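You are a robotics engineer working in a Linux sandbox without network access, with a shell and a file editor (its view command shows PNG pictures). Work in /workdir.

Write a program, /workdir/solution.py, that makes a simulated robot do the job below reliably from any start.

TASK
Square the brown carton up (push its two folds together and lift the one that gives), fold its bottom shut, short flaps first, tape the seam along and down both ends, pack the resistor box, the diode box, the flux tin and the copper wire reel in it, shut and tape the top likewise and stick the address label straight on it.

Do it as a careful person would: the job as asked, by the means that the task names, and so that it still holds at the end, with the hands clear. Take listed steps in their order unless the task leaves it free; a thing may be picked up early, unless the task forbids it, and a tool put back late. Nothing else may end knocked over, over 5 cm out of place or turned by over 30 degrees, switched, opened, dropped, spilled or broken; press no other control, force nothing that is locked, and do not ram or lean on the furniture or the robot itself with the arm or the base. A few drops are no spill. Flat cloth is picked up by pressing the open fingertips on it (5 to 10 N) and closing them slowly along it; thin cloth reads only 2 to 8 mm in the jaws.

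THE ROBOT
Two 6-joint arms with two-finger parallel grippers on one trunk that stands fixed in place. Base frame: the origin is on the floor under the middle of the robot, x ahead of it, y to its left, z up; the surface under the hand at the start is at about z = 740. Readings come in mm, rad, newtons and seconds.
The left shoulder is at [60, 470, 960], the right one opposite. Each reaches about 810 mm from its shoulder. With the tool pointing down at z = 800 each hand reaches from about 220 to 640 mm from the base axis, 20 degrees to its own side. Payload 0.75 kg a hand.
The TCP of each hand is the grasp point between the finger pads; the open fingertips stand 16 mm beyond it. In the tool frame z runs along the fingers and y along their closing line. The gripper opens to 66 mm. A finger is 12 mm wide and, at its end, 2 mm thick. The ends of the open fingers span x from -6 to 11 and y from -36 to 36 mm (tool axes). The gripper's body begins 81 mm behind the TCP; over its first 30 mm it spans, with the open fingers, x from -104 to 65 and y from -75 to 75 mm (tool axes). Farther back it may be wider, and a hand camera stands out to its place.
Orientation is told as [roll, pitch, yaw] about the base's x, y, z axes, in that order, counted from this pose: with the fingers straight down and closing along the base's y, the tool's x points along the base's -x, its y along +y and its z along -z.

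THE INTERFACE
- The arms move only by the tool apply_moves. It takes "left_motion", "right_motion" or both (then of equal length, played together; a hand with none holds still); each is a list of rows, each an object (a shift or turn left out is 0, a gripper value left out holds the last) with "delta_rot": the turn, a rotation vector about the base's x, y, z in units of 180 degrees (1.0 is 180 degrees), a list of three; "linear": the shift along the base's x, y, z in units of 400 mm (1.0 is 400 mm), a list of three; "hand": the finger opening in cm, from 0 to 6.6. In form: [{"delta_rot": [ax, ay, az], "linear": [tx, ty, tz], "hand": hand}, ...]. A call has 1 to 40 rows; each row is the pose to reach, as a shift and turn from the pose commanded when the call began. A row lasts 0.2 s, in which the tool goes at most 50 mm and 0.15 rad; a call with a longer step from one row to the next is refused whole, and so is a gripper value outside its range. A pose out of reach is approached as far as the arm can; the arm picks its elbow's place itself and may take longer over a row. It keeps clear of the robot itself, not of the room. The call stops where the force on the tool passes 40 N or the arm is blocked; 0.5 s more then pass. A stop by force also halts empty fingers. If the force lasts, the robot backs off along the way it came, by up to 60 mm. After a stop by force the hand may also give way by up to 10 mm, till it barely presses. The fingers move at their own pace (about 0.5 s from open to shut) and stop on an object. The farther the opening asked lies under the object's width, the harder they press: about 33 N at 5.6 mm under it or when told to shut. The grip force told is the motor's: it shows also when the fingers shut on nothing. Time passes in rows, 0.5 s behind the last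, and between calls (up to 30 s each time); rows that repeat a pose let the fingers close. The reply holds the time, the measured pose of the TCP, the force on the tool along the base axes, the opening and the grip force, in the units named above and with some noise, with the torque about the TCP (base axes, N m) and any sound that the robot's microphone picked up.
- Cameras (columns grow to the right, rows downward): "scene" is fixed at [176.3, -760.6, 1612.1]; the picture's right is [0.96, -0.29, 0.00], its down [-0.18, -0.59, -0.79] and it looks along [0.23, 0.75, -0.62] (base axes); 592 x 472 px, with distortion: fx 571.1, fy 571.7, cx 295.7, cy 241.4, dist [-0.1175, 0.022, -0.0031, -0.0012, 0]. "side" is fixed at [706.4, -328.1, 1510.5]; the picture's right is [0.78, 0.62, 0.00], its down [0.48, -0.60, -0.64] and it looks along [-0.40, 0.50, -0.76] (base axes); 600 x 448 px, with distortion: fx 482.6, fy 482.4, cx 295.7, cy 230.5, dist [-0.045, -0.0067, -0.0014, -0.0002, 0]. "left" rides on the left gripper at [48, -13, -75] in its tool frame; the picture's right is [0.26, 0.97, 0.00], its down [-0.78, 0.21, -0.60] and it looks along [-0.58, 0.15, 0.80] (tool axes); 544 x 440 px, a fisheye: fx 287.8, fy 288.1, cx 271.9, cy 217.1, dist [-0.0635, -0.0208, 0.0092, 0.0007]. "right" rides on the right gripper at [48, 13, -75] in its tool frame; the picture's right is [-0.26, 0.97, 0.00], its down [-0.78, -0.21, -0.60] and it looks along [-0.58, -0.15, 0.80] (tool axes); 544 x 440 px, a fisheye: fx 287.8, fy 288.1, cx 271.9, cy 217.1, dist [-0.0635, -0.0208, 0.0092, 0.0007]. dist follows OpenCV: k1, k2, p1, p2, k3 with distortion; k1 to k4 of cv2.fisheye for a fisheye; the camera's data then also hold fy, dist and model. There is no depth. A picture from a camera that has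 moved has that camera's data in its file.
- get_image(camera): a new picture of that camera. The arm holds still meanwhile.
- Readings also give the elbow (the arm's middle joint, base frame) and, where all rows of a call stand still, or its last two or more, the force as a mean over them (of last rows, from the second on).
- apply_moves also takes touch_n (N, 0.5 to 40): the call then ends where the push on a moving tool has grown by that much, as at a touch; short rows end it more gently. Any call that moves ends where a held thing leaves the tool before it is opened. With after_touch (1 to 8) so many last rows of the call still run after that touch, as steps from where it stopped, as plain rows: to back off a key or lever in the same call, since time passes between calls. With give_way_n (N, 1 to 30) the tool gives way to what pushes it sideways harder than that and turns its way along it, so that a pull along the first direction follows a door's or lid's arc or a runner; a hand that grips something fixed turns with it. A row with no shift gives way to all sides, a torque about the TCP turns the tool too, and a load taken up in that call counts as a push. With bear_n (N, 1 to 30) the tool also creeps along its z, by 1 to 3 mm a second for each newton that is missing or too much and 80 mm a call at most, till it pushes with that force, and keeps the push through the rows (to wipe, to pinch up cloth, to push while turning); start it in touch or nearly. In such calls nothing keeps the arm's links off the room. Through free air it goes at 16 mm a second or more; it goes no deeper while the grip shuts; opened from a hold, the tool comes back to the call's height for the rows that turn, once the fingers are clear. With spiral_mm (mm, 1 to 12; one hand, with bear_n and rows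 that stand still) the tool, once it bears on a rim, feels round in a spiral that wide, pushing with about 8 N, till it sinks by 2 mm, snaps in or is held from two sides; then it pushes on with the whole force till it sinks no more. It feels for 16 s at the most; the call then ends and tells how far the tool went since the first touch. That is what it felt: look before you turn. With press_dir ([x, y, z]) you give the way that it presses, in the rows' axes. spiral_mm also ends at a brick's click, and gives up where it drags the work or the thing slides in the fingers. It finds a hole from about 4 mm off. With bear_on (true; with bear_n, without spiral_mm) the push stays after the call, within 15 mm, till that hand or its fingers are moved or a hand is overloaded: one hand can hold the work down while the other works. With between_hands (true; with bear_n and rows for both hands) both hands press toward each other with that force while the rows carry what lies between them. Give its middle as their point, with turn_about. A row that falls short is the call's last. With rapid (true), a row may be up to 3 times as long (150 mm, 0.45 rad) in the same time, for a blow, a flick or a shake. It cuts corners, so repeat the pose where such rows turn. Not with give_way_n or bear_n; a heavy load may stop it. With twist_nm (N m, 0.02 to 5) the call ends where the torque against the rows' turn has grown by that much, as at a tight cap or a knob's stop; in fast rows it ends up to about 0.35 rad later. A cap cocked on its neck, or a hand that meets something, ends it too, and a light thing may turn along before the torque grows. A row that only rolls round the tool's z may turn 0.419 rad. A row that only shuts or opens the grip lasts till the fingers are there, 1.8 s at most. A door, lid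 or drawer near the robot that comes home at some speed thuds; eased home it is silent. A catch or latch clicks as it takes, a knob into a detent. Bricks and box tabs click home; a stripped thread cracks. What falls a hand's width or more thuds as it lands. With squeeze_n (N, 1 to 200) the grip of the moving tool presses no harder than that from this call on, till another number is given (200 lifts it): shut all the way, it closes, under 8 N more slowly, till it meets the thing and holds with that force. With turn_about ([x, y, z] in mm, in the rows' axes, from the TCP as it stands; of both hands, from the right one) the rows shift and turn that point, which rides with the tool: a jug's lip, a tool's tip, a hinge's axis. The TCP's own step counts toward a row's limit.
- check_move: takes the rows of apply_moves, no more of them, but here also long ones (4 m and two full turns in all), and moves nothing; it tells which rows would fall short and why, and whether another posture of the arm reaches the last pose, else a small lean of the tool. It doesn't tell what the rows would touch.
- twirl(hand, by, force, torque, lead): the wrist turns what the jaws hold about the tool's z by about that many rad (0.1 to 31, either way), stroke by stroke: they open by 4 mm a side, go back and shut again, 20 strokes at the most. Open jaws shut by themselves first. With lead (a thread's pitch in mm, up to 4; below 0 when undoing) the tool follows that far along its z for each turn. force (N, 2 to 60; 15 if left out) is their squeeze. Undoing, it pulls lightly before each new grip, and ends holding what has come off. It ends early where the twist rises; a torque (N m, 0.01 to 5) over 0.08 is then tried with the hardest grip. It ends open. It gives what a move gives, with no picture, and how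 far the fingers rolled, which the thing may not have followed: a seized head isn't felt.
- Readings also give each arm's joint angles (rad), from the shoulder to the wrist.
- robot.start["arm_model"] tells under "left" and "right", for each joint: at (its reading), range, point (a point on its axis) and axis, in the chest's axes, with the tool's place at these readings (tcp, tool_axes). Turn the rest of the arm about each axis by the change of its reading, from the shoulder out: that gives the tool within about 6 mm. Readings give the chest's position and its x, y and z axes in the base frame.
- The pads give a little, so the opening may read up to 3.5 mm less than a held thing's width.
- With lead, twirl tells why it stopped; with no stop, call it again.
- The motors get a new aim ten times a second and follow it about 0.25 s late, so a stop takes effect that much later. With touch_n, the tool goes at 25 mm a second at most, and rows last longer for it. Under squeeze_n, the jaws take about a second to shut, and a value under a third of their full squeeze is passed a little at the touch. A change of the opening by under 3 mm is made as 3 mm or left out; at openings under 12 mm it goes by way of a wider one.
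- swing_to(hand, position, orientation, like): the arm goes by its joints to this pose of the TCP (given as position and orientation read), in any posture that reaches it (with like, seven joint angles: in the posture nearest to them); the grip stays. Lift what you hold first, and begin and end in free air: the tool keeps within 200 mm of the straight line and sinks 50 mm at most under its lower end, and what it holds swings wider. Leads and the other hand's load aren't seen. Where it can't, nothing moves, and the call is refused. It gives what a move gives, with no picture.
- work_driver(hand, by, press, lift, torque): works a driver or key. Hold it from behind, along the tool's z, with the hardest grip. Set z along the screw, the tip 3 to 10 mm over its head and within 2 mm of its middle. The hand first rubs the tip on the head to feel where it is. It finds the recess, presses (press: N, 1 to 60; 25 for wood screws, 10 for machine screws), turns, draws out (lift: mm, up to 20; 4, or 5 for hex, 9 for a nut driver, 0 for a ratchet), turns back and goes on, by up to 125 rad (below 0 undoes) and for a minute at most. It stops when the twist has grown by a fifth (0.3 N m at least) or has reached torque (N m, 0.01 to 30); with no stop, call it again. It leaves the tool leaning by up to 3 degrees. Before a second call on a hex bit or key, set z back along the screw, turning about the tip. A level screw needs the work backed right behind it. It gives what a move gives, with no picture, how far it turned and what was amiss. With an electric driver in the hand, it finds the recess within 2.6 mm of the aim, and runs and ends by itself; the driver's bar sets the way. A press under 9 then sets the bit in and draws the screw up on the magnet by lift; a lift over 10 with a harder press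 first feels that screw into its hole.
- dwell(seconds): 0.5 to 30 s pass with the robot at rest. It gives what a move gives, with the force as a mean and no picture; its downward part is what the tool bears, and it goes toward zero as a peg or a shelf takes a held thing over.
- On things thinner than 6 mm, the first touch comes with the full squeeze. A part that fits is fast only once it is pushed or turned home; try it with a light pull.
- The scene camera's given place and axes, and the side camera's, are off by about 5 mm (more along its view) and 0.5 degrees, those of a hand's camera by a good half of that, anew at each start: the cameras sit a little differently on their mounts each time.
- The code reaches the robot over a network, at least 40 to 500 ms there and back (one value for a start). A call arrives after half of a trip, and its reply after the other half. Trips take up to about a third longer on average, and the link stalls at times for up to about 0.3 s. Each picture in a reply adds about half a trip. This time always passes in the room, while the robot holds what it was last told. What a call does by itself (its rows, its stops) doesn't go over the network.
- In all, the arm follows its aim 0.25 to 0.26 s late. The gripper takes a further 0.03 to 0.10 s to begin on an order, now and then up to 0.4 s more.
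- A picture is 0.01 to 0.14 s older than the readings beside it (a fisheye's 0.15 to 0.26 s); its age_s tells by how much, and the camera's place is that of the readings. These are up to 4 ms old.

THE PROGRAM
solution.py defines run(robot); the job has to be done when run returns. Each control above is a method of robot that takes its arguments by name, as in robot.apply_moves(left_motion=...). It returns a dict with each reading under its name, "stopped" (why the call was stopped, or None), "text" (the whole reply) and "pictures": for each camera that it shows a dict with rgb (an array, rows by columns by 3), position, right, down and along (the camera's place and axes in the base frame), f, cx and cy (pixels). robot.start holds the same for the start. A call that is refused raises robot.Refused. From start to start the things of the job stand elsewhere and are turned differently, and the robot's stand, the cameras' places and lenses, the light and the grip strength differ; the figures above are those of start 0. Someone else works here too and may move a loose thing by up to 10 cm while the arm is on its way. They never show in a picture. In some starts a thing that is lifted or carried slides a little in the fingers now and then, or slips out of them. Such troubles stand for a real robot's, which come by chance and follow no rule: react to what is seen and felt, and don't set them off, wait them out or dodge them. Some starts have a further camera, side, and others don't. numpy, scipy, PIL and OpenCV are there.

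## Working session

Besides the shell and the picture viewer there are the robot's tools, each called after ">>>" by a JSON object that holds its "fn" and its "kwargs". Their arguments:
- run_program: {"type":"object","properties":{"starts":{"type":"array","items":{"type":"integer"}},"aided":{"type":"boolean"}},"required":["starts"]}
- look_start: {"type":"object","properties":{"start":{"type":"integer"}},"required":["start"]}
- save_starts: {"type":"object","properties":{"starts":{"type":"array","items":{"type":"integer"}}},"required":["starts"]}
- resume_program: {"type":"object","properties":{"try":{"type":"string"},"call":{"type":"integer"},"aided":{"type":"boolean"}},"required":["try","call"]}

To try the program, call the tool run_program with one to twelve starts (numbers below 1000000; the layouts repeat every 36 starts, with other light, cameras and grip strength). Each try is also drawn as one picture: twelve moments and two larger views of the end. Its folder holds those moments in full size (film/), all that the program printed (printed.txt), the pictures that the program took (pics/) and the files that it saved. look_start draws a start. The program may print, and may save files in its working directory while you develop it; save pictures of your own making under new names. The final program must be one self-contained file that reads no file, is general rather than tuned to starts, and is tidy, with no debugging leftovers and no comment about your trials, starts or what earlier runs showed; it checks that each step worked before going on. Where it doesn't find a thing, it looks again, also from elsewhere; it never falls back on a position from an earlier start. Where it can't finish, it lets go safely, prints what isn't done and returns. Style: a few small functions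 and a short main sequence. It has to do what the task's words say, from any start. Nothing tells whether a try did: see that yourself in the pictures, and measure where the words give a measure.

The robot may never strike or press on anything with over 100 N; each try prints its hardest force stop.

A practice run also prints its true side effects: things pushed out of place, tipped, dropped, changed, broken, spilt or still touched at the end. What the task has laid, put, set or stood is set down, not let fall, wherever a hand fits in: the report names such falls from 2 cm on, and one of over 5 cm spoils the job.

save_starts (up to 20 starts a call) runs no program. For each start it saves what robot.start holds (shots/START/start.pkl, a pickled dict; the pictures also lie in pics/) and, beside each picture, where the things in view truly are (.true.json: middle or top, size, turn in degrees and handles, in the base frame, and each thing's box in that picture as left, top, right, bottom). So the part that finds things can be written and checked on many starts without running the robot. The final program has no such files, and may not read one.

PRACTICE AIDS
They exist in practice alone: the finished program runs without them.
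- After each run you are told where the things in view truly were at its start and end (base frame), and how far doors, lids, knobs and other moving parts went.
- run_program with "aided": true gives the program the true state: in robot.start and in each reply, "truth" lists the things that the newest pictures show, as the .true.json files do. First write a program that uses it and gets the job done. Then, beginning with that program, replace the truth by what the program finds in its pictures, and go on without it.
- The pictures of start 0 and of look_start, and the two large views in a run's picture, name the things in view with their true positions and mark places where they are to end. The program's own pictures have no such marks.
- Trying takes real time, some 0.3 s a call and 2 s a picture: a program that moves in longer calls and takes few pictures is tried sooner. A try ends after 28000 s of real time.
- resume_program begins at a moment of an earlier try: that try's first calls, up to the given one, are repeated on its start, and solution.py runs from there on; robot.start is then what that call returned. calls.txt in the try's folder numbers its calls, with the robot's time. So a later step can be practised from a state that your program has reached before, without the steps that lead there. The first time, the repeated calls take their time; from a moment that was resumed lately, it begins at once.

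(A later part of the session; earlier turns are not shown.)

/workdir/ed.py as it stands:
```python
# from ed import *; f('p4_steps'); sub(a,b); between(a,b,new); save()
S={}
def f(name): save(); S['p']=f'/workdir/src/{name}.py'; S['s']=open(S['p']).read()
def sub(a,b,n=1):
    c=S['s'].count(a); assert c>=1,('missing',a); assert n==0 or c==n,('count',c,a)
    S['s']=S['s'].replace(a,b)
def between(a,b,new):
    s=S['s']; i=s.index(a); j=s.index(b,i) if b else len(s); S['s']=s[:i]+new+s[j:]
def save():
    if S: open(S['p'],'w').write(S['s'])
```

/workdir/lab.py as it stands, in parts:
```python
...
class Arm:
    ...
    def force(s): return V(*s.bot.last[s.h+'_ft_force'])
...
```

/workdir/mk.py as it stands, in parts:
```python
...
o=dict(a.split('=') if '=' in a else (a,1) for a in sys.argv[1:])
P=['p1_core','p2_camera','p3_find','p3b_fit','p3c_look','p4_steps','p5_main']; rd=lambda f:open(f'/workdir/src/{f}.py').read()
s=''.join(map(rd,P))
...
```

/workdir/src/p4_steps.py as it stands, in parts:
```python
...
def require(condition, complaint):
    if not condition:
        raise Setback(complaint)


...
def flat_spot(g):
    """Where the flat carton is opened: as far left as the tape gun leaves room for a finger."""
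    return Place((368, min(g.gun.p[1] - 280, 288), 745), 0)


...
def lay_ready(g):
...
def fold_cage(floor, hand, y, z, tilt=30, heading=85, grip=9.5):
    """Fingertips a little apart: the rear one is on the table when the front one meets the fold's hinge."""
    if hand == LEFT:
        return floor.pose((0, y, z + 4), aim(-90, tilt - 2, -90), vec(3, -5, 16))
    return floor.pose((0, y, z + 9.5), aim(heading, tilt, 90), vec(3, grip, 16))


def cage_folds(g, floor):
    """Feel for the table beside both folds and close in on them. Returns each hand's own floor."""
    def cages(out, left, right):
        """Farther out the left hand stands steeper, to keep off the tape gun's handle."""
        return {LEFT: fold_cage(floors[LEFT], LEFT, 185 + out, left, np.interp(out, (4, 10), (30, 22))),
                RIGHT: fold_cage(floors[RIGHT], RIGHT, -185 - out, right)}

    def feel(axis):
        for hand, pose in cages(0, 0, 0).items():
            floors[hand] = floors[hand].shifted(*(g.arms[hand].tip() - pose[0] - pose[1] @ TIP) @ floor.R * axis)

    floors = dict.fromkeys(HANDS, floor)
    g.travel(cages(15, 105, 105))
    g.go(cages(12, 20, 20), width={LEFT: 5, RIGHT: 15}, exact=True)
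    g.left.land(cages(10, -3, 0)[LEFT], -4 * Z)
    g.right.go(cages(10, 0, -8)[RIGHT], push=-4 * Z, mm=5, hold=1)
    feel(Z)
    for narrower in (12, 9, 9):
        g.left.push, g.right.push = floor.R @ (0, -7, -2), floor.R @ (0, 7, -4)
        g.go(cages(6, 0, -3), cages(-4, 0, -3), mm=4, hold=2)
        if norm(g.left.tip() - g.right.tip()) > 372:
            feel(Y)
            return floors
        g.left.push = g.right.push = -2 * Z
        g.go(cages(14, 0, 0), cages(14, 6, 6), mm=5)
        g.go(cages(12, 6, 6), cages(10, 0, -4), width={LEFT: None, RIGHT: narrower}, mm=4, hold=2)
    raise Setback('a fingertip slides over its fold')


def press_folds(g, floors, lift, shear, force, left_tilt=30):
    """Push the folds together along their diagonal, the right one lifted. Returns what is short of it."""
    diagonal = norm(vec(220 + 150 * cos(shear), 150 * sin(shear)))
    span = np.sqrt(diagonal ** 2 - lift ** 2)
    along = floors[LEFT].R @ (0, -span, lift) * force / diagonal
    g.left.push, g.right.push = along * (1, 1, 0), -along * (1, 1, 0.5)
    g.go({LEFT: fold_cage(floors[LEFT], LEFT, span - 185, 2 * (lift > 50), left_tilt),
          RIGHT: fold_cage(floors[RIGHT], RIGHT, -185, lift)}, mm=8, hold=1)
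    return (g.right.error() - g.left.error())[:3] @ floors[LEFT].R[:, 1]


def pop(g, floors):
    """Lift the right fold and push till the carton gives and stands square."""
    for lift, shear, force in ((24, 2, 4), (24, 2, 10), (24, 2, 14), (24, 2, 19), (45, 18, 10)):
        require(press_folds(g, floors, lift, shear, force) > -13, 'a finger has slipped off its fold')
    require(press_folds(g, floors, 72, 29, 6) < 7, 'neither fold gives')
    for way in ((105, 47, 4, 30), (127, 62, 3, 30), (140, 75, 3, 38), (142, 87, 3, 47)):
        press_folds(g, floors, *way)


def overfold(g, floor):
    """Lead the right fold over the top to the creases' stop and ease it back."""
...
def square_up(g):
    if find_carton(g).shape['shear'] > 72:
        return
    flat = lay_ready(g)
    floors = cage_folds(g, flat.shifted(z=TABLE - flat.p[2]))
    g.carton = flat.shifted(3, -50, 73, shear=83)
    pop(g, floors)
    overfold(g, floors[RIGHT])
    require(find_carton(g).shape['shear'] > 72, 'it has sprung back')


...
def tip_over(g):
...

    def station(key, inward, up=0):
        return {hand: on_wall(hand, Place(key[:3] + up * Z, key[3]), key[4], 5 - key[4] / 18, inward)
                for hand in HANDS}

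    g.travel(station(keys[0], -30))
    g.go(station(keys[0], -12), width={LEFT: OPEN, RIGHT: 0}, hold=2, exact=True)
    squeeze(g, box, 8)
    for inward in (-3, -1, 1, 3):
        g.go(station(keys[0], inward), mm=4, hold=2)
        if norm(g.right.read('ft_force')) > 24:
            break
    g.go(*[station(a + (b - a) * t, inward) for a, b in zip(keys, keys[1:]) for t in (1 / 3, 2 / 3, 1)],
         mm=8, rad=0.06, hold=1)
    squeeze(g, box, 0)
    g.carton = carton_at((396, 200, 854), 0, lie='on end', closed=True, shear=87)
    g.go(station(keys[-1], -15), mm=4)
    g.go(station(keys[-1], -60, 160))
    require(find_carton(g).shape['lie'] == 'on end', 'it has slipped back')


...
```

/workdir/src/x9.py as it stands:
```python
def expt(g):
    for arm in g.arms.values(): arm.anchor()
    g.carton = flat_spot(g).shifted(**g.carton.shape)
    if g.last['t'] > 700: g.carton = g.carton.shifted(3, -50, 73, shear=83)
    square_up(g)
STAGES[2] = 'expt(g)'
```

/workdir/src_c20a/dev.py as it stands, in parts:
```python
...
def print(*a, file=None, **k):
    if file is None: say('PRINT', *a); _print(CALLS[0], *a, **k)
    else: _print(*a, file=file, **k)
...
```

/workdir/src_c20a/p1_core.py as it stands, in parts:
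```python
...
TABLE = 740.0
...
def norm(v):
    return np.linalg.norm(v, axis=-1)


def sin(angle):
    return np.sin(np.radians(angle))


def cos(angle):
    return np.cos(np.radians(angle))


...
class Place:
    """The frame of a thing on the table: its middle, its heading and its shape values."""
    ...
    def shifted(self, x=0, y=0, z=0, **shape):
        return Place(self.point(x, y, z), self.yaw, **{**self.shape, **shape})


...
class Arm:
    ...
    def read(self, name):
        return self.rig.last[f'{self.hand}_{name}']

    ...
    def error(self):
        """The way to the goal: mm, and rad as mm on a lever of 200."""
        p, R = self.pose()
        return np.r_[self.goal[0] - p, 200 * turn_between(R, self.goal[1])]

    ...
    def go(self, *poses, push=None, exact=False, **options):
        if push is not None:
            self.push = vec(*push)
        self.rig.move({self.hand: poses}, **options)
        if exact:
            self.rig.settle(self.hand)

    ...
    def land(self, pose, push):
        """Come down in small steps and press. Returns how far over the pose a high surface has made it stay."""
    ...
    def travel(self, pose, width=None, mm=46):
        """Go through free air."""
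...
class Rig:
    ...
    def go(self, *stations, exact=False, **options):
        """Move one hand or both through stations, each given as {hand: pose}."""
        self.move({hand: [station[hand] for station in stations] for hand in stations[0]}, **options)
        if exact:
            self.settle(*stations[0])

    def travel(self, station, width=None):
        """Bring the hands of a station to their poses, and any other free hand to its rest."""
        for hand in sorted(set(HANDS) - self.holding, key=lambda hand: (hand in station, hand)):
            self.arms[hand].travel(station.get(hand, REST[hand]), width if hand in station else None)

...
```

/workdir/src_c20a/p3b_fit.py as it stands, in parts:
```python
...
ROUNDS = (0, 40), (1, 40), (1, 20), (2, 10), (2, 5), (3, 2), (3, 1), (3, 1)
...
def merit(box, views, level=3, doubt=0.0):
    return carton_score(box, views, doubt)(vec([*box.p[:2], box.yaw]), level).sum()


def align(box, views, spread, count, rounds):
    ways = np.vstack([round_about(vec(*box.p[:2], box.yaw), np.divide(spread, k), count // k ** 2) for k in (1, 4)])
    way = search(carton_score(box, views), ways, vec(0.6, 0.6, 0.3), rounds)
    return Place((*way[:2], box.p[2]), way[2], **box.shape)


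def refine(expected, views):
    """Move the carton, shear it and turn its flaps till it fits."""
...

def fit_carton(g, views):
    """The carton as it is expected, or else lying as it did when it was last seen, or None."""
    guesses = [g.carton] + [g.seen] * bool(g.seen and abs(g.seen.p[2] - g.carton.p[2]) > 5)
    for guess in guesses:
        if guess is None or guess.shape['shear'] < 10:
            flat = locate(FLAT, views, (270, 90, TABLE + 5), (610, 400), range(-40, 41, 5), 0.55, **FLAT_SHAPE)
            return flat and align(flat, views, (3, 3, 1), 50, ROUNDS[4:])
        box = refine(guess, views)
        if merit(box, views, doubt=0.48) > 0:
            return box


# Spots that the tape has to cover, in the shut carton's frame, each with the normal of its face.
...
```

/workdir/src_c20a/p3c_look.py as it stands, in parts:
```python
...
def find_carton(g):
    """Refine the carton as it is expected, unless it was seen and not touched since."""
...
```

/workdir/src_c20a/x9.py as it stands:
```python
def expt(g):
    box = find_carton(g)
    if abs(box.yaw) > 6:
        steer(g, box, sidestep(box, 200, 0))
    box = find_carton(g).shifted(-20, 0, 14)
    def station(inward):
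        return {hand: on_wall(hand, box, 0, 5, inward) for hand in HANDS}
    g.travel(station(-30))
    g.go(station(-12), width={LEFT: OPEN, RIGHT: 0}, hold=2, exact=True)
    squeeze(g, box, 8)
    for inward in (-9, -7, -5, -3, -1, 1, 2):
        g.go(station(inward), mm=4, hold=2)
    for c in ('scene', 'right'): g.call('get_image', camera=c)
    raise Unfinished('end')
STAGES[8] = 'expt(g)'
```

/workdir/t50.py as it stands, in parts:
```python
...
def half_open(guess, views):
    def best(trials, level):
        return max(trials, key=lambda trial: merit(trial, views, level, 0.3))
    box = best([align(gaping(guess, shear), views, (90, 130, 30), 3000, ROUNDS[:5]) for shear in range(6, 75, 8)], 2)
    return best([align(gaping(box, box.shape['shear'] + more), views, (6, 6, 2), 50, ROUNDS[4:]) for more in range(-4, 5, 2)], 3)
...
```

```bash
cd /workdir && python3 - <<'E'
from ed import *
f('p3b_fit')
sub('''def fit_carton(g, views):
''','''def half_open(near, views):
    """The lying carton at the shear that fits best."""
    def sheared(box, shear):
        return Place((*box.p[:2], TABLE + 3 + 75 * sin(shear)), box.yaw, **{**box.shape, 'shear': shear})

    rough = max((align(sheared(near, shear), views, (90, 130, 30), 3000, ROUNDS[:5]) for shear in range(6, 75, 8)),
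                key=lambda box: merit(box, views, 2, 0.3))
    return max((align(sheared(rough, rough.shape['shear'] + more), views, (6, 6, 2), 50, ROUNDS[4:])
                for more in range(-4, 5, 2)), key=lambda box: merit(box, views, 3, 0.3))


def fit_carton(g, views):
''')
sub('''        box = refine(guess, views)
        if merit(box, views, doubt=0.48) > 0:
''','''        box = refine(guess, views)
        if guess.shape['lie'] == 'lying' and merit(box, views, doubt=0.6) < 0:
            box = max(box, half_open(guess, views), key=lambda box: merit(box, views, doubt=0.48))
        if merit(box, views, doubt=0.48) > 0:
''')
save()
f('p4_steps')
sub('''def cage_folds(g, floor):
''','''def press_in(g, station, depths, force):
    """Lead both hands to the station of each depth in turn, till the right one feels that force."""
    for depth in depths:
        g.go(station(depth), mm=4, hold=2)
        if norm(g.right.read('ft_force')) > force:
            break
    return depth


def cage_folds(g, floor):
''')
sub('''        g.go(cages(6, 0, -3), cages(-4, 0, -3), mm=4, hold=2)
''','''        g.go(cages(6, 0, -3), mm=4)
        press_in(g, lambda depth: cages(-depth, 0, -3), (-1, 1.5, 4), 27)
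''')
sub('''    for inward in (-3, -1, 1, 3):
        g.go(station(keys[0], inward), mm=4, hold=2)
        if norm(g.right.read('ft_force')) > 24:
            break
''','''    inward = press_in(g, lambda depth: station(keys[0], depth), (-3, -1, 1, 3), 24)
''')
sub('''span - 185, 2 * (lift > 50), left_tilt),''','''span - 185, np.interp(shear, (18, 29, 62, 75), (0, 2, 2, 6)), left_tilt),''')
sub('''def pop(g, floors):
''','''# The lift, shear, force and left hand's tilt of each push once a fold has given.
OPENING = (45, 18, 10, 30), (72, 29, 6, 30), (105, 47, 4, 30), (127, 62, 3, 30), (140, 75, 3, 38), (142, 87, 3, 47)


def pop(g, floors):
''')
sub('''    for lift, shear, force in ((24, 2, 4), (24, 2, 10), (24, 2, 14), (24, 2, 19), (45, 18, 10)):
        require(press_folds(g, floors, lift, shear, force) > -13, 'a finger has slipped off its fold')
    require(press_folds(g, floors, 72, 29, 6) < 7, 'neither fold gives')
    for way in ((105, 47, 4, 30), (127, 62, 3, 30), (140, 75, 3, 38), (142, 87, 3, 47)):
        press_folds(g, floors, *way)
''','''    for way in ((24, 2, 4), (24, 2, 10), (24, 2, 14), (24, 2, 19), OPENING[0]):
        require(press_folds(g, floors, *way) > -13, 'a finger has slipped off its fold')
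    require(press_folds(g, floors, *OPENING[1]) < 7, 'neither fold gives')
    for way in OPENING[2:]:
        press_folds(g, floors, *way)


def reopen(g, box):
    """Hook the raised fold of a half-open carton between the right fingertips and push on from there."""
    shear = box.shape['shear']
    reach, lift = 110 + 75 * cos(shear), 150 * sin(shear)
    floor, ways = box.shifted(0, 185 - reach, TABLE - box.p[2]), [way for way in OPENING if way[1] > shear + 6]

    def cages(out, left, right):
        return {LEFT: fold_cage(floor, LEFT, 2 * reach - 185 + out, left, np.interp(out, (4, 10), (30, 22))),
                RIGHT: fold_cage(floor, RIGHT, -171 - out, lift + right)}

    g.travel(cages(12, 105, 105))
    g.go(cages(12, 20, 15), width={LEFT: 5, RIGHT: 34}, exact=True)
    g.left.land(cages(10, -3, 0)[LEFT], -4 * Z)
    ground = (g.left.error()[2] + 3) * Z
    g.carton = box.shifted(3, -50, TABLE + 78 - box.p[2], shear=83)
    g.right.go(cages(10, 0, -14)[RIGHT], mm=5, hold=1)
    g.go(cages(0, 0, -8), width={LEFT: None, RIGHT: 15}, mm=3, hold=2)
    for way in np.linspace(0, 1, len(ways) + 1)[1:, None] * (flat_spot(g).p[1] - floor.p[1]) * Y:
        moved = Place(floor.p + way, floor.yaw)
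        floors = {LEFT: Place(moved.p - ground, floor.yaw), RIGHT: moved.shifted(0, 14, -4)}
        require(press_folds(g, floors, *ways.pop(0)) > -18, 'a finger has slipped off its fold')
    return moved.shifted(0, 6, 0)
''')
sub('''    if find_carton(g).shape['shear'] > 72:
        return
    flat = lay_ready(g)
    floors = cage_folds(g, flat.shifted(z=TABLE - flat.p[2]))
    g.carton = flat.shifted(3, -50, 73, shear=83)
    pop(g, floors)
    overfold(g, floors[RIGHT])
''','''    box = find_carton(g)
    if box.shape['shear'] < 8:
        flat = lay_ready(g)
        floors = cage_folds(g, flat.shifted(z=TABLE - flat.p[2]))
        g.carton = flat.shifted(3, -50, 73, shear=83)
        pop(g, floors)
        overfold(g, floors[RIGHT])
    elif box.shape['shear'] <= 72:
        overfold(g, reopen(g, box))
''')
save()
E
sed -i 's/if g.last\[.t.\] > 700/if g.last["t"] > 560/' src/x9.py; python3 mk.py resume='132_start4104:2' stop=4 x=x9 quit=1; grep -n "" runs/134_start4104/calls.txt | sed -n 280,292p | tr '\n' ' '; grep -h " carton TRUE.*llying s[78]" runs/1[012]*/dev.txt | sed 's/.* q//' | cut -d' ' -f1 | sort -n | head -12 | tr '\n' ' '
```

```text
resume 132_start4104 call 218
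280:280 553.9 s swing_to 281:281 554.8 s swing_to 282:282 556.2 s apply_moves 283:283 559.1 s apply_moves 284:284 559.9 s swing_to 285:285 561.2 s apply_moves 286:286 564.0 s apply_moves 287:287 567.9 s apply_moves 288:288 571.8 s apply_moves 289:289 573.0 s dwell 290:290 573.1 s get_image 291:291 574.4 s dwell 292:292 574.5 s get_image 70 72 72 73 74 75 75 75 76 77 77 78 
```

>>> {"fn": "resume_program", "kwargs": {"try": "131_start4104", "call": 368, "aided": true}}

```text
start 4104: the program ran to its end; ended at 753 s after 26 calls; force stops 1, the hardest at 43 N; side effects: pc carton right is still touched; pc carton left is still touched; pc gun is still touched; picture: runs/136_start4104/film.png
truly, at the start (base frame, mm): resistor box middle [322.0, 143.0, 755.0], turned 92.0 degrees; brown carton inside top [443.0, 332.0, 818.0], turned -81.0 degrees; diode box middle [362.0, 38.0, 754.0], turned -105.0 degrees; flux tin middle [406.0, -71.0, 753.0], turned -173.0 degrees; copper wire reel middle [325.0, -79.0, 756.0], turned 95.0 degrees; address label middle [490.0, -16.0, 815.0], turned -94.0 degrees; brown carton left wall middle [482.0, 373.0, 748.0], turned to 2.0 degrees (shut 90.0, open 0.0); brown carton left bottom flap middle [398.0, 360.0, 748.0], turned to 0.0 degrees (shut 90.0, open 0.0); label feeder middle [516.0, -17.0, 777.0], turned -94.0 degrees; red tape gun middle [452.0, 548.0, 769.0], turned 3.0 degrees; brown carton front bottom flap middle [400.0, 325.0, 742.0], turned to 0.0 degrees (shut 90.0, open 0.0); brown carton left top flap middle [566.0, 386.0, 748.0], turned to 0.0 degrees (shut 90.0, open 0.0); brown carton front top flap middle [575.0, 352.0, 742.0], turned to 0.0 degrees (shut 90.0, open 0.0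); brown carton right bottom flap middle [432.0, 143.0, 744.0], turned to -0.0 degrees (shut 90.0, open 0.0); blue banana plug middle [391.0, -188.0, 746.0], turned 90.0 degrees; black banana plug middle [329.0, -191.0, 746.0], turned 90.0 degrees
truly, at the end (base frame, mm): brown carton middle [341.0, 221.0, 752.0], turned -90.0 degrees; resistor box middle [313.0, -14.0, 755.0], turned 91.0 degrees; brown carton inside top [299.0, 216.0, 830.0], turned -90.0 degrees; diode box middle [384.0, -36.0, 754.0], turned 1.0 degrees; flux tin middle [405.0, -97.0, 753.0], turned 173.0 degrees; copper wire reel middle [344.0, -98.0, 756.0], turned -160.0 degrees; address label middle [490.0, -17.0, 815.0], turned -93.0 degrees; brown carton left wall middle [344.0, 326.0, 837.0], turned to 88.9 degrees (shut 90.0, open 0.0); brown carton right wall middle [344.0, 103.0, 821.0], turned to 88.9 degrees (shut 90.0, open 0.0); brown carton left bottom flap middle [259.0, 326.0, 840.0], turned to -0.7 degrees (shut 90.0, open 0.0); brown carton left top flap middle [429.0, 326.0, 834.0], turned to 0.1 degrees (shut 90.0, open 0.0); brown carton back wall middle [346.0, 207.0, 905.0], turned to 91.1 degrees (shut 90.0, open 0.0); brown carton right top flap middle [429.0, 104.0, 818.0], turned to 1.1 degrees (shut 90.0, open 0.0); brown carton right bottom flap middle [259.0, 103.0, 824.0], turned to 0.9 degrees (shut 90.0, open 0.0); brown carton back top flap middle [435.0, 208.0, 903.0], turned to -0.7 degrees (shut 90.0, open 0.0); brown carton back bottom flap middle [258.0, 207.0, 909.0], turned to -0.9 degrees (shut 90.0, open 0.0)
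truly, parts that move: brown carton left wall turns from 90 (shut) to 0 (open) degrees: 2 at the start, 2 to 89.1 on the way, 88.9 at the end; brown carton left bottom flap turns from 90 (shut) to 0 (open) degrees: 0 at the start, -0.8 to 0 on the way, -0.7 at the end; brown carton front bottom flap turns from 90 (shut) to 0 (open) degrees: 0 at the start, 0 to 0.6 on the way, 0.6 at the end; brown carton left top flap turns from 90 (shut) to 0 (open) degrees: 0 at the start, 0 to 0.1 on the way, 0.1 at the end; brown carton front top flap turns from 90 (shut) to 0 (open) degrees: 0 at the start, 0 to 0.8 on the way, 0.8 at the end; brown carton right bottom flap turns from 90 (shut) to 0 (open) degrees: -0 at the start, -0 to 0.9 on the way, 0.9 at the end; brown carton back wall turns from 90 (shut) to 0 (open) degrees: 129.9 at the start, 90.9 to 133.7 on the way, 91.1 at the end; brown carton back bottom flap turns from 90 (shut) to 0 (open) degrees: -0.9 at the start, -0.9 to -0.9 on the way, -0.9 at the end
244 square the carton up: stopped in row 6 (left hand): the force on the tool passed its limit at 43 N (the readings are from after the stop); the commanded pose is now the measured one
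244 Not done: QUIT stage 2
```

```bash
cd /workdir && cut -c1-175 runs/136_start4104/dev.txt | grep -v "find_carton t" | tail -22; python3 -c "
import cv2,glob
f=sorted(glob.glob('runs/136_start4104/film/*')); print(f[-4:])
import numpy as np
I=[cv2.imread(x) for x in f[-3:]]; h=min(i.shape[0] for i in I); cv2.imwrite('v/a.png',np.hstack([i[:h] for i in I[-2:]]))"
```

```text
218 STAGE 2 expt(g) t712
219    .  t712 l 323,398,1090 e0,0,0 F1,1,1 w66  
220    .  t713 r 274,46,1045 e-1,0,-1 F1,2,1 w66  
228 square_up/find_carton carton TRUE 334,305,801 y5 llying s50 c0 n0 f0 r0 l0 t0 GOT 333,305,799 y5 llying s48 c0 n0 f0 r0 l0 q76 6.3s
229    . square_up/reopen t730 l 321,482,848 e1,0,-1 F0,0,2 w66  
230    . square_up/reopen t733 r 346,136,961 e-1,-1,-1 F2,6,2 w66  
231    . square_up/reopen t734 l 321,484,763 e1,-2,-1 F2,0,3 w5 r 349,137,873 e0,2,-2 F1,2,2 w34  
232    . square_up/reopen t735 l 322,482,762 e0,0,1 F-4,-1,2 w5 r 349,140,869 e0,0,2 F-5,-11,-1 w34  
233    . square_up/reopen t736 r 347,139,870 e1,0,2 F0,1,-2 w34  
234    . square_up/reopen t738 l 323,480,751 e-1,0,-1 F-2,0,5 w5  
235    . square_up/reopen t739 l 323,480,748 e-1,0,-2 F-2,-1,5 w5  
236    . square_up/reopen t740 l 323,479,743 e-1,1,-1 F-4,-2,7 w5  
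237    . square_up/reopen t741 l 323,479,739 e-1,1,0 F-5,0,10 w5  
238    . square_up/reopen t743 r 348,142,842 e0,0,0 F0,0,2 w34  
239    . square_up/reopen t745 l 323,473,740 e0,-3,1 F-6,4,9 w4 r 352,152,853 e-4,0,-5 F-6,-14,4 w15  
240    . square_up/reopen/press_folds t747 l 324,420,740 e1,1,0 F4,3,-5 w5 r 346,133,876 e1,-3,-8 F7,9,2 w16  
241    . square_up/reopen/press_folds t749 l 330,369,746 e-2,0,-2 F1,5,10 w5 r 345,113,886 e2,-3,-5 F5,8,2 w16  
242    . square_up/reopen/press_folds t751 l 343,339,758 e-12,-20,-15 F1,-2,6 w5 r 346,99,891 e1,-10,-8 F-4,-7,0 w15 stopped in row 6 (left hand): the force on the tool passed
243    . square_up/reopen/press_folds t752 l 342,340,757 e1,0,0 F1,0,0 w5  
244    . square_up/reopen/press_folds t753 r 346,99,893 e0,0,0 F0,0,-1 w15  
244 PRINT square the carton up: stopped in row 6 (left hand): the force on the tool passed its limit at 43 N (the readings are from after the stop); the commanded pose is now 
244 PRINT Not done: QUIT stage 2
['runs/136_start4104/film/08_726s.png', 'runs/136_start4104/film/09_753s.png', 'runs/136_start4104/film/10_753s.png', 'runs/136_start4104/film/11_753s.png']
```

View /workdir/v/a.png

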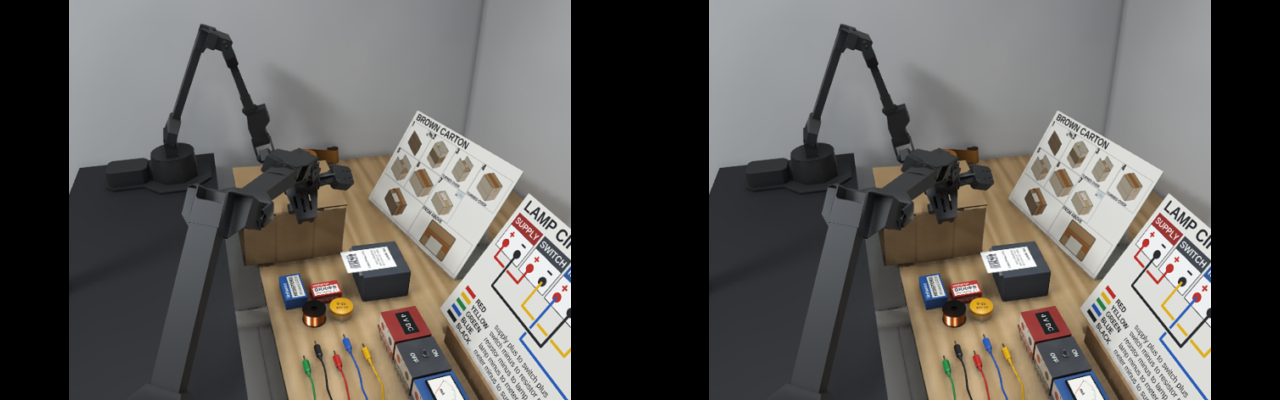

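```bash
cd /workdir; ls; diff <(cat src_c20a/p4_steps.py) src/p4_steps.py | head -220
```

```text
an1.py
an10.py
an2.py
an3.py
an4.py
an5.py
an6.py
an7.py
an8.py
an9.py
b1010.pkl
b11.pkl
ba1.pkl
ba13.pkl
ba6.pkl
bb1.pkl
bb13.pkl
bb6.pkl
both.sh
cal6.pkl
calib.py
cam.py
chk.py
d.sh
e1.py
e10.py
e11.py
e12.py
e13.py
e14.py
e15.py
e16.py
e17.py
e18.py
e19.py
e2.py
e20.py
e21.py
e22.py
e23.py
e24.py
e25.py
e26.py
e27.py
e28.py
e29.py
e3.py
e30.py
e31.py
e32.py
e33.py
e34.py
e4.py
e5.py
e6.py
e7.py
e8.py
e9.py
ed.py
ed1.py
ed2.py
endv.py
final_v1.py
final_v2.py
final_v3.py
final_v4.py
geo.py
gl.sh
lab.py
last.py
lay.py
mk.py
mk.sh
mont.py
o0.txt
o1.txt
off.py
pics
q.py
runs
shots
solution.py
sq.py
src
src_094
src_c13
src_c14
src_c15
src_c16
src_c17
src_c18a
src_c18b
src_c19a
src_c20a
start0
t1.py
t10.py
t11.py
t12.py
t13.py
t14.py
t15.py
t16.py
t17.py
t18.py
t19.py
t2.py
t20.py
t21.py
t22.py
t23.py
t24.py
t25.py
t26.py
t27.py
t28.py
t29.py
t3.py
t30.py
t31.py
t32.py
t33.py
t34.py
t35.py
t36.py
t37.py
t38.py
t39.py
t4.py
t40.py
t41.py
t42.py
t43.py
t44.py
t45.py
t46.py
t47.py
t48.py
t49.py
t5.py
t50.py
t6.py
t7.py
t8.py
t9.py
tipped.pkl
tr.py
up.py
v
work.py
118,119c118,121
<     good, label = g.known[name], g.label
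<     if max(best_grasp(hand, good, fixtures(g))[0] for hand in HANDS) < 4:
---
>     for _ in range(2):
>         good, label = g.known[name], g.label
>         if max(best_grasp(hand, good, fixtures(g))[0] for hand in HANDS) >= 4:
>             return
125c127,128
<         find_good(g, name)
---
>         if norm(find_good(g, name).p - good.p) > 10:
>             return
283a287,295
> def press_in(g, station, depths, force):
>     """Lead both hands to the station of each depth in turn, till the right one feels that force."""
>     for depth in depths:
>         g.go(station(depth), mm=4, hold=2)
>         if norm(g.right.read('ft_force')) > force:
>             break
>     return depth
> 
> 
303c315,316
<         g.go(cages(6, 0, -3), cages(-4, 0, -3), mm=4, hold=2)
---
>         g.go(cages(6, 0, -3), mm=4)
>         press_in(g, lambda depth: cages(-depth, 0, -3), (-1, 1.5, 4), 27)
319c332
<     g.go({LEFT: fold_cage(floors[LEFT], LEFT, span - 185, 2 * (lift > 50), left_tilt),
---
>     g.go({LEFT: fold_cage(floors[LEFT], LEFT, span - 185, np.interp(shear, (18, 29, 62, 75), (0, 2, 2, 6)), left_tilt),
323a337,340
> # The lift, shear, force and left hand's tilt of each push once a fold has given.
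> OPENING = (45, 18, 10, 30), (72, 29, 6, 30), (105, 47, 4, 30), (127, 62, 3, 30), (140, 75, 3, 38), (142, 87, 3, 47)
> 
> 
326,329c343,346
<     for lift, shear, force in ((24, 2, 4), (24, 2, 10), (24, 2, 14), (24, 2, 19), (45, 18, 10)):
<         require(press_folds(g, floors, lift, shear, force) > -13, 'a finger has slipped off its fold')
<     require(press_folds(g, floors, 72, 29, 6) < 7, 'neither fold gives')
<     for way in ((105, 47, 4, 30), (127, 62, 3, 30), (140, 75, 3, 38), (142, 87, 3, 47)):
---
>     for way in ((24, 2, 4), (24, 2, 10), (24, 2, 14), (24, 2, 19), OPENING[0]):
>         require(press_folds(g, floors, *way) > -13, 'a finger has slipped off its fold')
>     require(press_folds(g, floors, *OPENING[1]) < 7, 'neither fold gives')
>     for way in OPENING[2:]:
332a350,373
> def reopen(g, box):
>     """Hook the raised fold of a half-open carton between the right fingertips and push on from there."""
>     shear = box.shape['shear']
>     reach, lift = 110 + 75 * cos(shear), 150 * sin(shear)
>     floor, ways = box.shifted(0, 185 - reach, TABLE - box.p[2]), [way for way in OPENING if way[1] > shear + 6]
> 
>     def cages(out, left, right):
>         return {LEFT: fold_cage(floor, LEFT, 2 * reach - 185 + out, left, np.interp(out, (4, 10), (30, 22))),
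>                 RIGHT: fold_cage(floor, RIGHT, -171 - out, lift + right)}
> 
>     g.travel(cages(12, 105, 105))
>     g.go(cages(12, 20, 15), width={LEFT: 5, RIGHT: 34}, exact=True)
>     g.left.land(cages(10, -3, 0)[LEFT], -4 * Z)
>     ground = (g.left.error()[2] + 3) * Z
>     g.carton = box.shifted(3, -50, TABLE + 78 - box.p[2], shear=83)
>     g.right.go(cages(10, 0, -14)[RIGHT], mm=5, hold=1)
>     g.go(cages(0, 0, -8), width={LEFT: None, RIGHT: 15}, mm=3, hold=2)
>     for way in np.linspace(0, 1, len(ways) + 1)[1:, None] * (flat_spot(g).p[1] - floor.p[1]) * Y:
>         moved = Place(floor.p + way, floor.yaw)
>         floors = {LEFT: Place(moved.p - ground, floor.yaw), RIGHT: moved.shifted(0, 14, -4)}
>         require(press_folds(g, floors, *ways.pop(0)) > -18, 'a finger has slipped off its fold')
>     return moved.shifted(0, 6, 0)
> 
> 
352,358c393,401
<     if find_carton(g).shape['shear'] > 72:
<         return
<     flat = lay_ready(g)
<     floors = cage_folds(g, flat.shifted(z=TABLE - flat.p[2]))
<     g.carton = flat.shifted(3, -50, 73, shear=83)
<     pop(g, floors)
<     overfold(g, floors[RIGHT])
---
>     box = find_carton(g)
>     if box.shape['shear'] < 8:
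>         flat = lay_ready(g)
>         floors = cage_folds(g, flat.shifted(z=TABLE - flat.p[2]))
>         g.carton = flat.shifted(3, -50, 73, shear=83)
>         pop(g, floors)
>         overfold(g, floors[RIGHT])
>     elif box.shape['shear'] <= 72:
>         overfold(g, reopen(g, box))
622,623c665,666
<     g.go(station(keys[0], 3), mm=4, hold=2)
<     g.go(*[station(a + (b - a) * t, 3) for a, b in zip(keys, keys[1:]) for t in (1 / 3, 2 / 3, 1)],
---
>     inward = press_in(g, lambda depth: station(keys[0], depth), (-3, -1, 1, 3), 24)
>     g.go(*[station(a + (b - a) * t, inward) for a, b in zip(keys, keys[1:]) for t in (1 / 3, 2 / 3, 1)],
881c924,925
<     find_gun_in_hand(g)
---
>     with contextlib.suppress(Setback):
>         find_gun_in_hand(g)
```

```bash
cd /workdir; cat mk.py; cat src/dev.py | head -120; cat x9.py 2>/dev/null || cat src/x9.py
```

```text
# python3 mk.py [final] [stop=K] [real=carton,good] [quit] [resume=RUN:STAGE] [x=extra.py]
import sys,re,pickle,zlib,base64,glob
o=dict(a.split('=') if '=' in a else (a,1) for a in sys.argv[1:])
P=['p1_core','p2_camera','p3_find','p3b_fit','p3c_look','p4_steps','p5_main']; rd=lambda f:open(f'/workdir/src/{f}.py').read()
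s=''.join(map(rd,P))
if 'final' not in o:
    s=s.replace("    if score(way[None], 3).max() >","    QUALITY[:] = score(way[None], 3)[:, 0]\n    if score(way[None], 3).max() >").replace("        if merit(box, views, doubt=0.48)","        QUALITY[:] = [merit(box, views) / (merit(box, views) - merit(box, views, doubt=1))]\n        if merit(box, views, doubt=0.48)")+"\nQUALITY = []\n"
    res=''
    if 'resume' in o:
        SS=[]
        for one in o['resume'].split(','):
            run,st=one.split(':')
            for d in sorted(glob.glob(f'/workdir/runs/{run}')):
                S=pickle.load(open(d+'/states.pkl','rb')).get(int(st))
                if S: SS.append(S); print('resume',d.split('/')[-1],'call',S['call'])
        res=base64.b64encode(zlib.compress(pickle.dumps(SS))).decode()
    names=[n for n in re.findall(r'^def (\w+)',rd('p4_steps')+rd('p3c_look'),re.M) if n not in('require','step','first_found','looks','survey','look')]
    real=o.get('real','all'); real='carton,good,label,gun,grip,tape,packed,stuck' if real=='all' else real
    s+=f"\nSTOP={o.get('stop',99)}; REAL={real.split(',')}; QUIT={o.get('quit',0)}; TRACE={o.get('trace',0)}; STEPNAMES={set(names)}\nRESUME='{res}'\n"+rd('dev')
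    if 'x' in o: s+='\n'+rd(o['x'])
compile(s,'s','exec'); open('/workdir/solution.py','w').write(s)


# ================================================================ DEV HARNESS
import pickle, base64, zlib, sys, time
LOG, STATES, CALLS = [], {}, [0]
I = lambda v: ','.join('%d' % round(x) for x in v)
def say(*a):
    with open('dev.txt', 'a') as f: print('%d' % CALLS[0], *a, file=f)
def whence():
    f = sys._getframe(); o = []
    while f:
        n = f.f_code.co_name
        if n in STEPNAMES and n not in o: o.append(n)
        f = f.f_back
    return '/'.join(o[::-1])
_call = Rig.call
def call(self, name, **a):
    CALLS[0] += 1
    _call(self, name, **a)
    t = self.last['text']
    if name != 'get_image' and name != 'dwell':
        extra = ' '.join(l for l in t.split('\n') if 'heard' in l or 'out of reach' in l)
        say('   .', whence(), 't%d' % self.last['t'], *['%s %s e%s F%s w%.0f' % (h[0], I(a_.tip()), I(a_.error()[:3]), I(a_.read('ft_force')), a_.width())
            for h, a_ in self.arms.items() if h + '_motion' in a or a.get('hand') == h], self.last['stopped'] or '', extra)
Rig.call = call
_photograph = photograph
def photograph(arm):
    v = _photograph(arm); v.truth = {t['name']: t for t in arm.rig.last.get('truth', [])}
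    v.record = dict(hand=v.hand, q=v.q, picture=arm.rig.last['pictures'][arm.hand], offsets=arm.offsets, mount=arm.mount, call=CALLS[0], width=arm.width(),
                    other={h: (a.joints() + a.offsets, a.width()) for h, a in arm.rig.arms.items()})
    if 'calibrate' in whence(): LOG.append(dict(kind='cal', views=[v.record]))
    return v
def truths(g, views, enough):
    T = {}
    for v in views: T.update(v.truth)
    for c in ('side', 'scene'):
        if enough(T) or not AIDED[0]: break
        if c in CAMS: g.call('get_image', camera=c); T.update({t['name']: t for t in g.last['truth']})
    return T
def plain(x):
    if isinstance(x, Place): return ('Place', x.p, x.yaw, x.shape)
    if isinstance(x, dict): return {k: plain(v) for k, v in x.items()}
    return x
def rich(x):
    if isinstance(x, tuple) and len(x) == 4 and isinstance(x[0], str): return Place(x[1], x[2], **x[3])
    if isinstance(x, dict): return {k: rich(v) for k, v in x.items()}
    return x
def show(x):
    if x is None: return 'None'
    if isinstance(x, Place): return '%s y%.0f ' % (I(x.p), x.yaw) + ' '.join(k[0] + (v if isinstance(v, str) else '%d' % v) for k, v in x.shape.items() if k != 'size')
    if isinstance(x, tuple): return 'a%.0f %s' % (x[0], I(x[1]))
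    return str(x)
WALLS = ('front', 'back', 'left', 'right')
def wall_centres(T):
    ax = [-vec(*T[k]['axis']) for k in ('brown carton left wall', 'brown carton right wall', 'brown carton back wall') if k in T]
    if not ax: return None, {}
    a = ax[0] / norm(ax[0]); C = {}
    for w in WALLS:
        t = T.get('brown carton' if w == 'front' else f'brown carton {w} wall')
        if t: C[w] = vec(*t['centre']); continue
        for end, s in (('top', 1), ('bottom', -1)):
            t = T.get(f'brown carton {w} {end} flap')
            if t: C[w] = vec(*t['pivot']) - s * a * (51 if w in ('front', 'back') else 47)
    return a, C
def true_carton(g, views):
    def enough(T):
        a, C = wall_centres(T)
        return len(C) == 4 and (sum('top flap' in k for k in T) == 4 or sum('bottom flap' in k for k in T) == 4)
    T = truths(g, views, enough); a, C = wall_centres(T)
    if len(C) < 3: return None, T
    for w, o, p, q in (('front', 'back', 'left', 'right'), ('back', 'front', 'left', 'right'), ('left', 'right', 'front', 'back'), ('right', 'left', 'front', 'back')):
        if w not in C: C[w] = C[p] + C[q] - C[o]
    c = sum(C.values()) / 4; u = C['left'] - C['right']; u /= norm(u)
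    lie = 'standing' if abs(a[2]) > .7 else 'on end' if abs(u[2]) > .7 else 'lying'
    d = u if lie == 'standing' else a; yaw = np.degrees(np.arctan2(d[1], d[0])); ref = 25 if lie == 'standing' else 0
    yaw = (yaw - ref + 90) % 180 - 90 + ref; F = turn(Z, yaw) @ LIES[lie]; up = 'top' if a @ F[:, 2] > 0 else 'bottom'; low = 'bottom' if up == 'top' else 'top'
    loc = {w: (C[w] - c) @ F for w in WALLS}; names = {}
    names['near'], names['far'] = sorted(('left', 'right'), key=lambda w: loc[w][0]); names['right'], names['left'] = sorted(('front', 'back'), key=lambda w: loc[w][1])
    w = loc[names['left']] - loc[names['right']]; th = next(180 - T[k]['now'] if 'back' in k else T[k]['now'] for k in ('brown carton right wall', 'brown carton left wall', 'brown carton back wall') if k in T)
    shear = th if (w[0] > 0) == (th < 90) else 180 - th
    prior = g.carton.shape if g.carton else {}
    flaps = {k: T.get(f'brown carton {w} {up} flap', {'now': prior.get(k, 0)})['now'] for k, w in names.items()}
    tilt = np.degrees(np.arccos(min(1, abs((a if lie == 'standing' else u if lie == 'on end' else np.cross(a, u))[2]))))
    return carton_at(c, yaw, lie=lie, shear=shear, closed=up == 'top', **flaps, tilt=tilt), T
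def true_good(g, name, views):
    T = truths(g, views, lambda T: name in T); t = T.get(name)
    return t and Place(t['centre'], t['yaw'], size=GOODS[name]), T
def true_label(g, views):
    T = truths(g, views, lambda T: 'address label' in T); t = T.get('address label')
    return t and Place(t['centre'], t['yaw'] + 90), T
def true_gun(g, views):
    T = truths(g, views, lambda T: 'red tape gun' in T); t = T.get('red tape gun')
    return t and Place(t['centre'], t['yaw'], tilt=t['tilt']), T
def true_grip(g, view):
    T = truths(g, [view], lambda T: 'red tape gun' in T); t = T.get('red tape gun'); p, R = g.left.pose()
    if not t: return None, T
    c, h = (vec(*t['centre']) - p) @ R, (vec(*t['handles'][0]) - p) @ R; d = c - h
    a = np.degrees(np.arctan2(d[2], -d[0])); b = np.degrees(np.arcsin(d[1] / norm(d)) - np.arctan2(17, 93))
    return (a, c + gun_axes(a) @ turn(Z, b) @ (142.5, -51.5, 0)), T
def wrap(kind):
    real, true = globals().get('fit_' + kind), globals()['true_' + kind]
    def fit(g, *a):
        views = a[-1] if isinstance(a[-1], list) else [a[-1]]; prior = plain(dict(seen=g.seen, carton=g.carton, known=g.known, gun=g.gun, grip=g.grip, label=g.label))
        t0 = time.process_time(); got = real(g, *a) if kind in REAL else None; dt = time.process_time() - t0
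        t, T = true(g, *a) if AIDED[0] else (None, {})
        LOG.append(dict(kind=kind, args=a[:-1], views=[v.record for v in views], prior=prior, true=plain(t), T=T, got=plain(got), where=whence(), call=CALLS[0]))
        say(whence(), kind, *a[:-1], 'TRUE', show(t), *(['GOT', show(got), 'q' + I(100 * np.array(QUALITY)), '%.1fs' % dt] if kind in REAL else []))
        return got if kind in REAL else t
    globals()['fit_' + kind] = fit
true_packed, true_stuck = true_good, true_label
for kind in ('carton', 'good', 'label', 'gun', 'grip', 'packed', 'stuck'): wrap(kind)
_print = print
def print(*a, file=None, **k):
    if file is None: say('PRINT', *a); _print(CALLS[0], *a, **k)
    else: _print(*a, file=file, **k)
AIDED, CAMS, FAILS = [True], ['scene'], []
def state(g):
    return dict(g={k: plain(getattr(g, k)) for k in vars(g) if k not in ('robot', 'last', 'arms', 'left', 'right', 'survey', 'taken')}, cams=CAMS,
                arms={h: {k: v for k, v in vars(a).items() if k != 'rig'} for h, a in g.arms.items()}, call=CALLS[0], t=g.last['t'])
_roll_tape = roll_tape
def expt(g):
    for arm in g.arms.values(): arm.anchor()
    g.carton = flat_spot(g).shifted(**g.carton.shape)
    if g.last["t"] > 560: g.carton = g.carton.shifted(3, -50, 73, shear=83)
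    square_up(g)
STAGES[2] = 'expt(g)'
```

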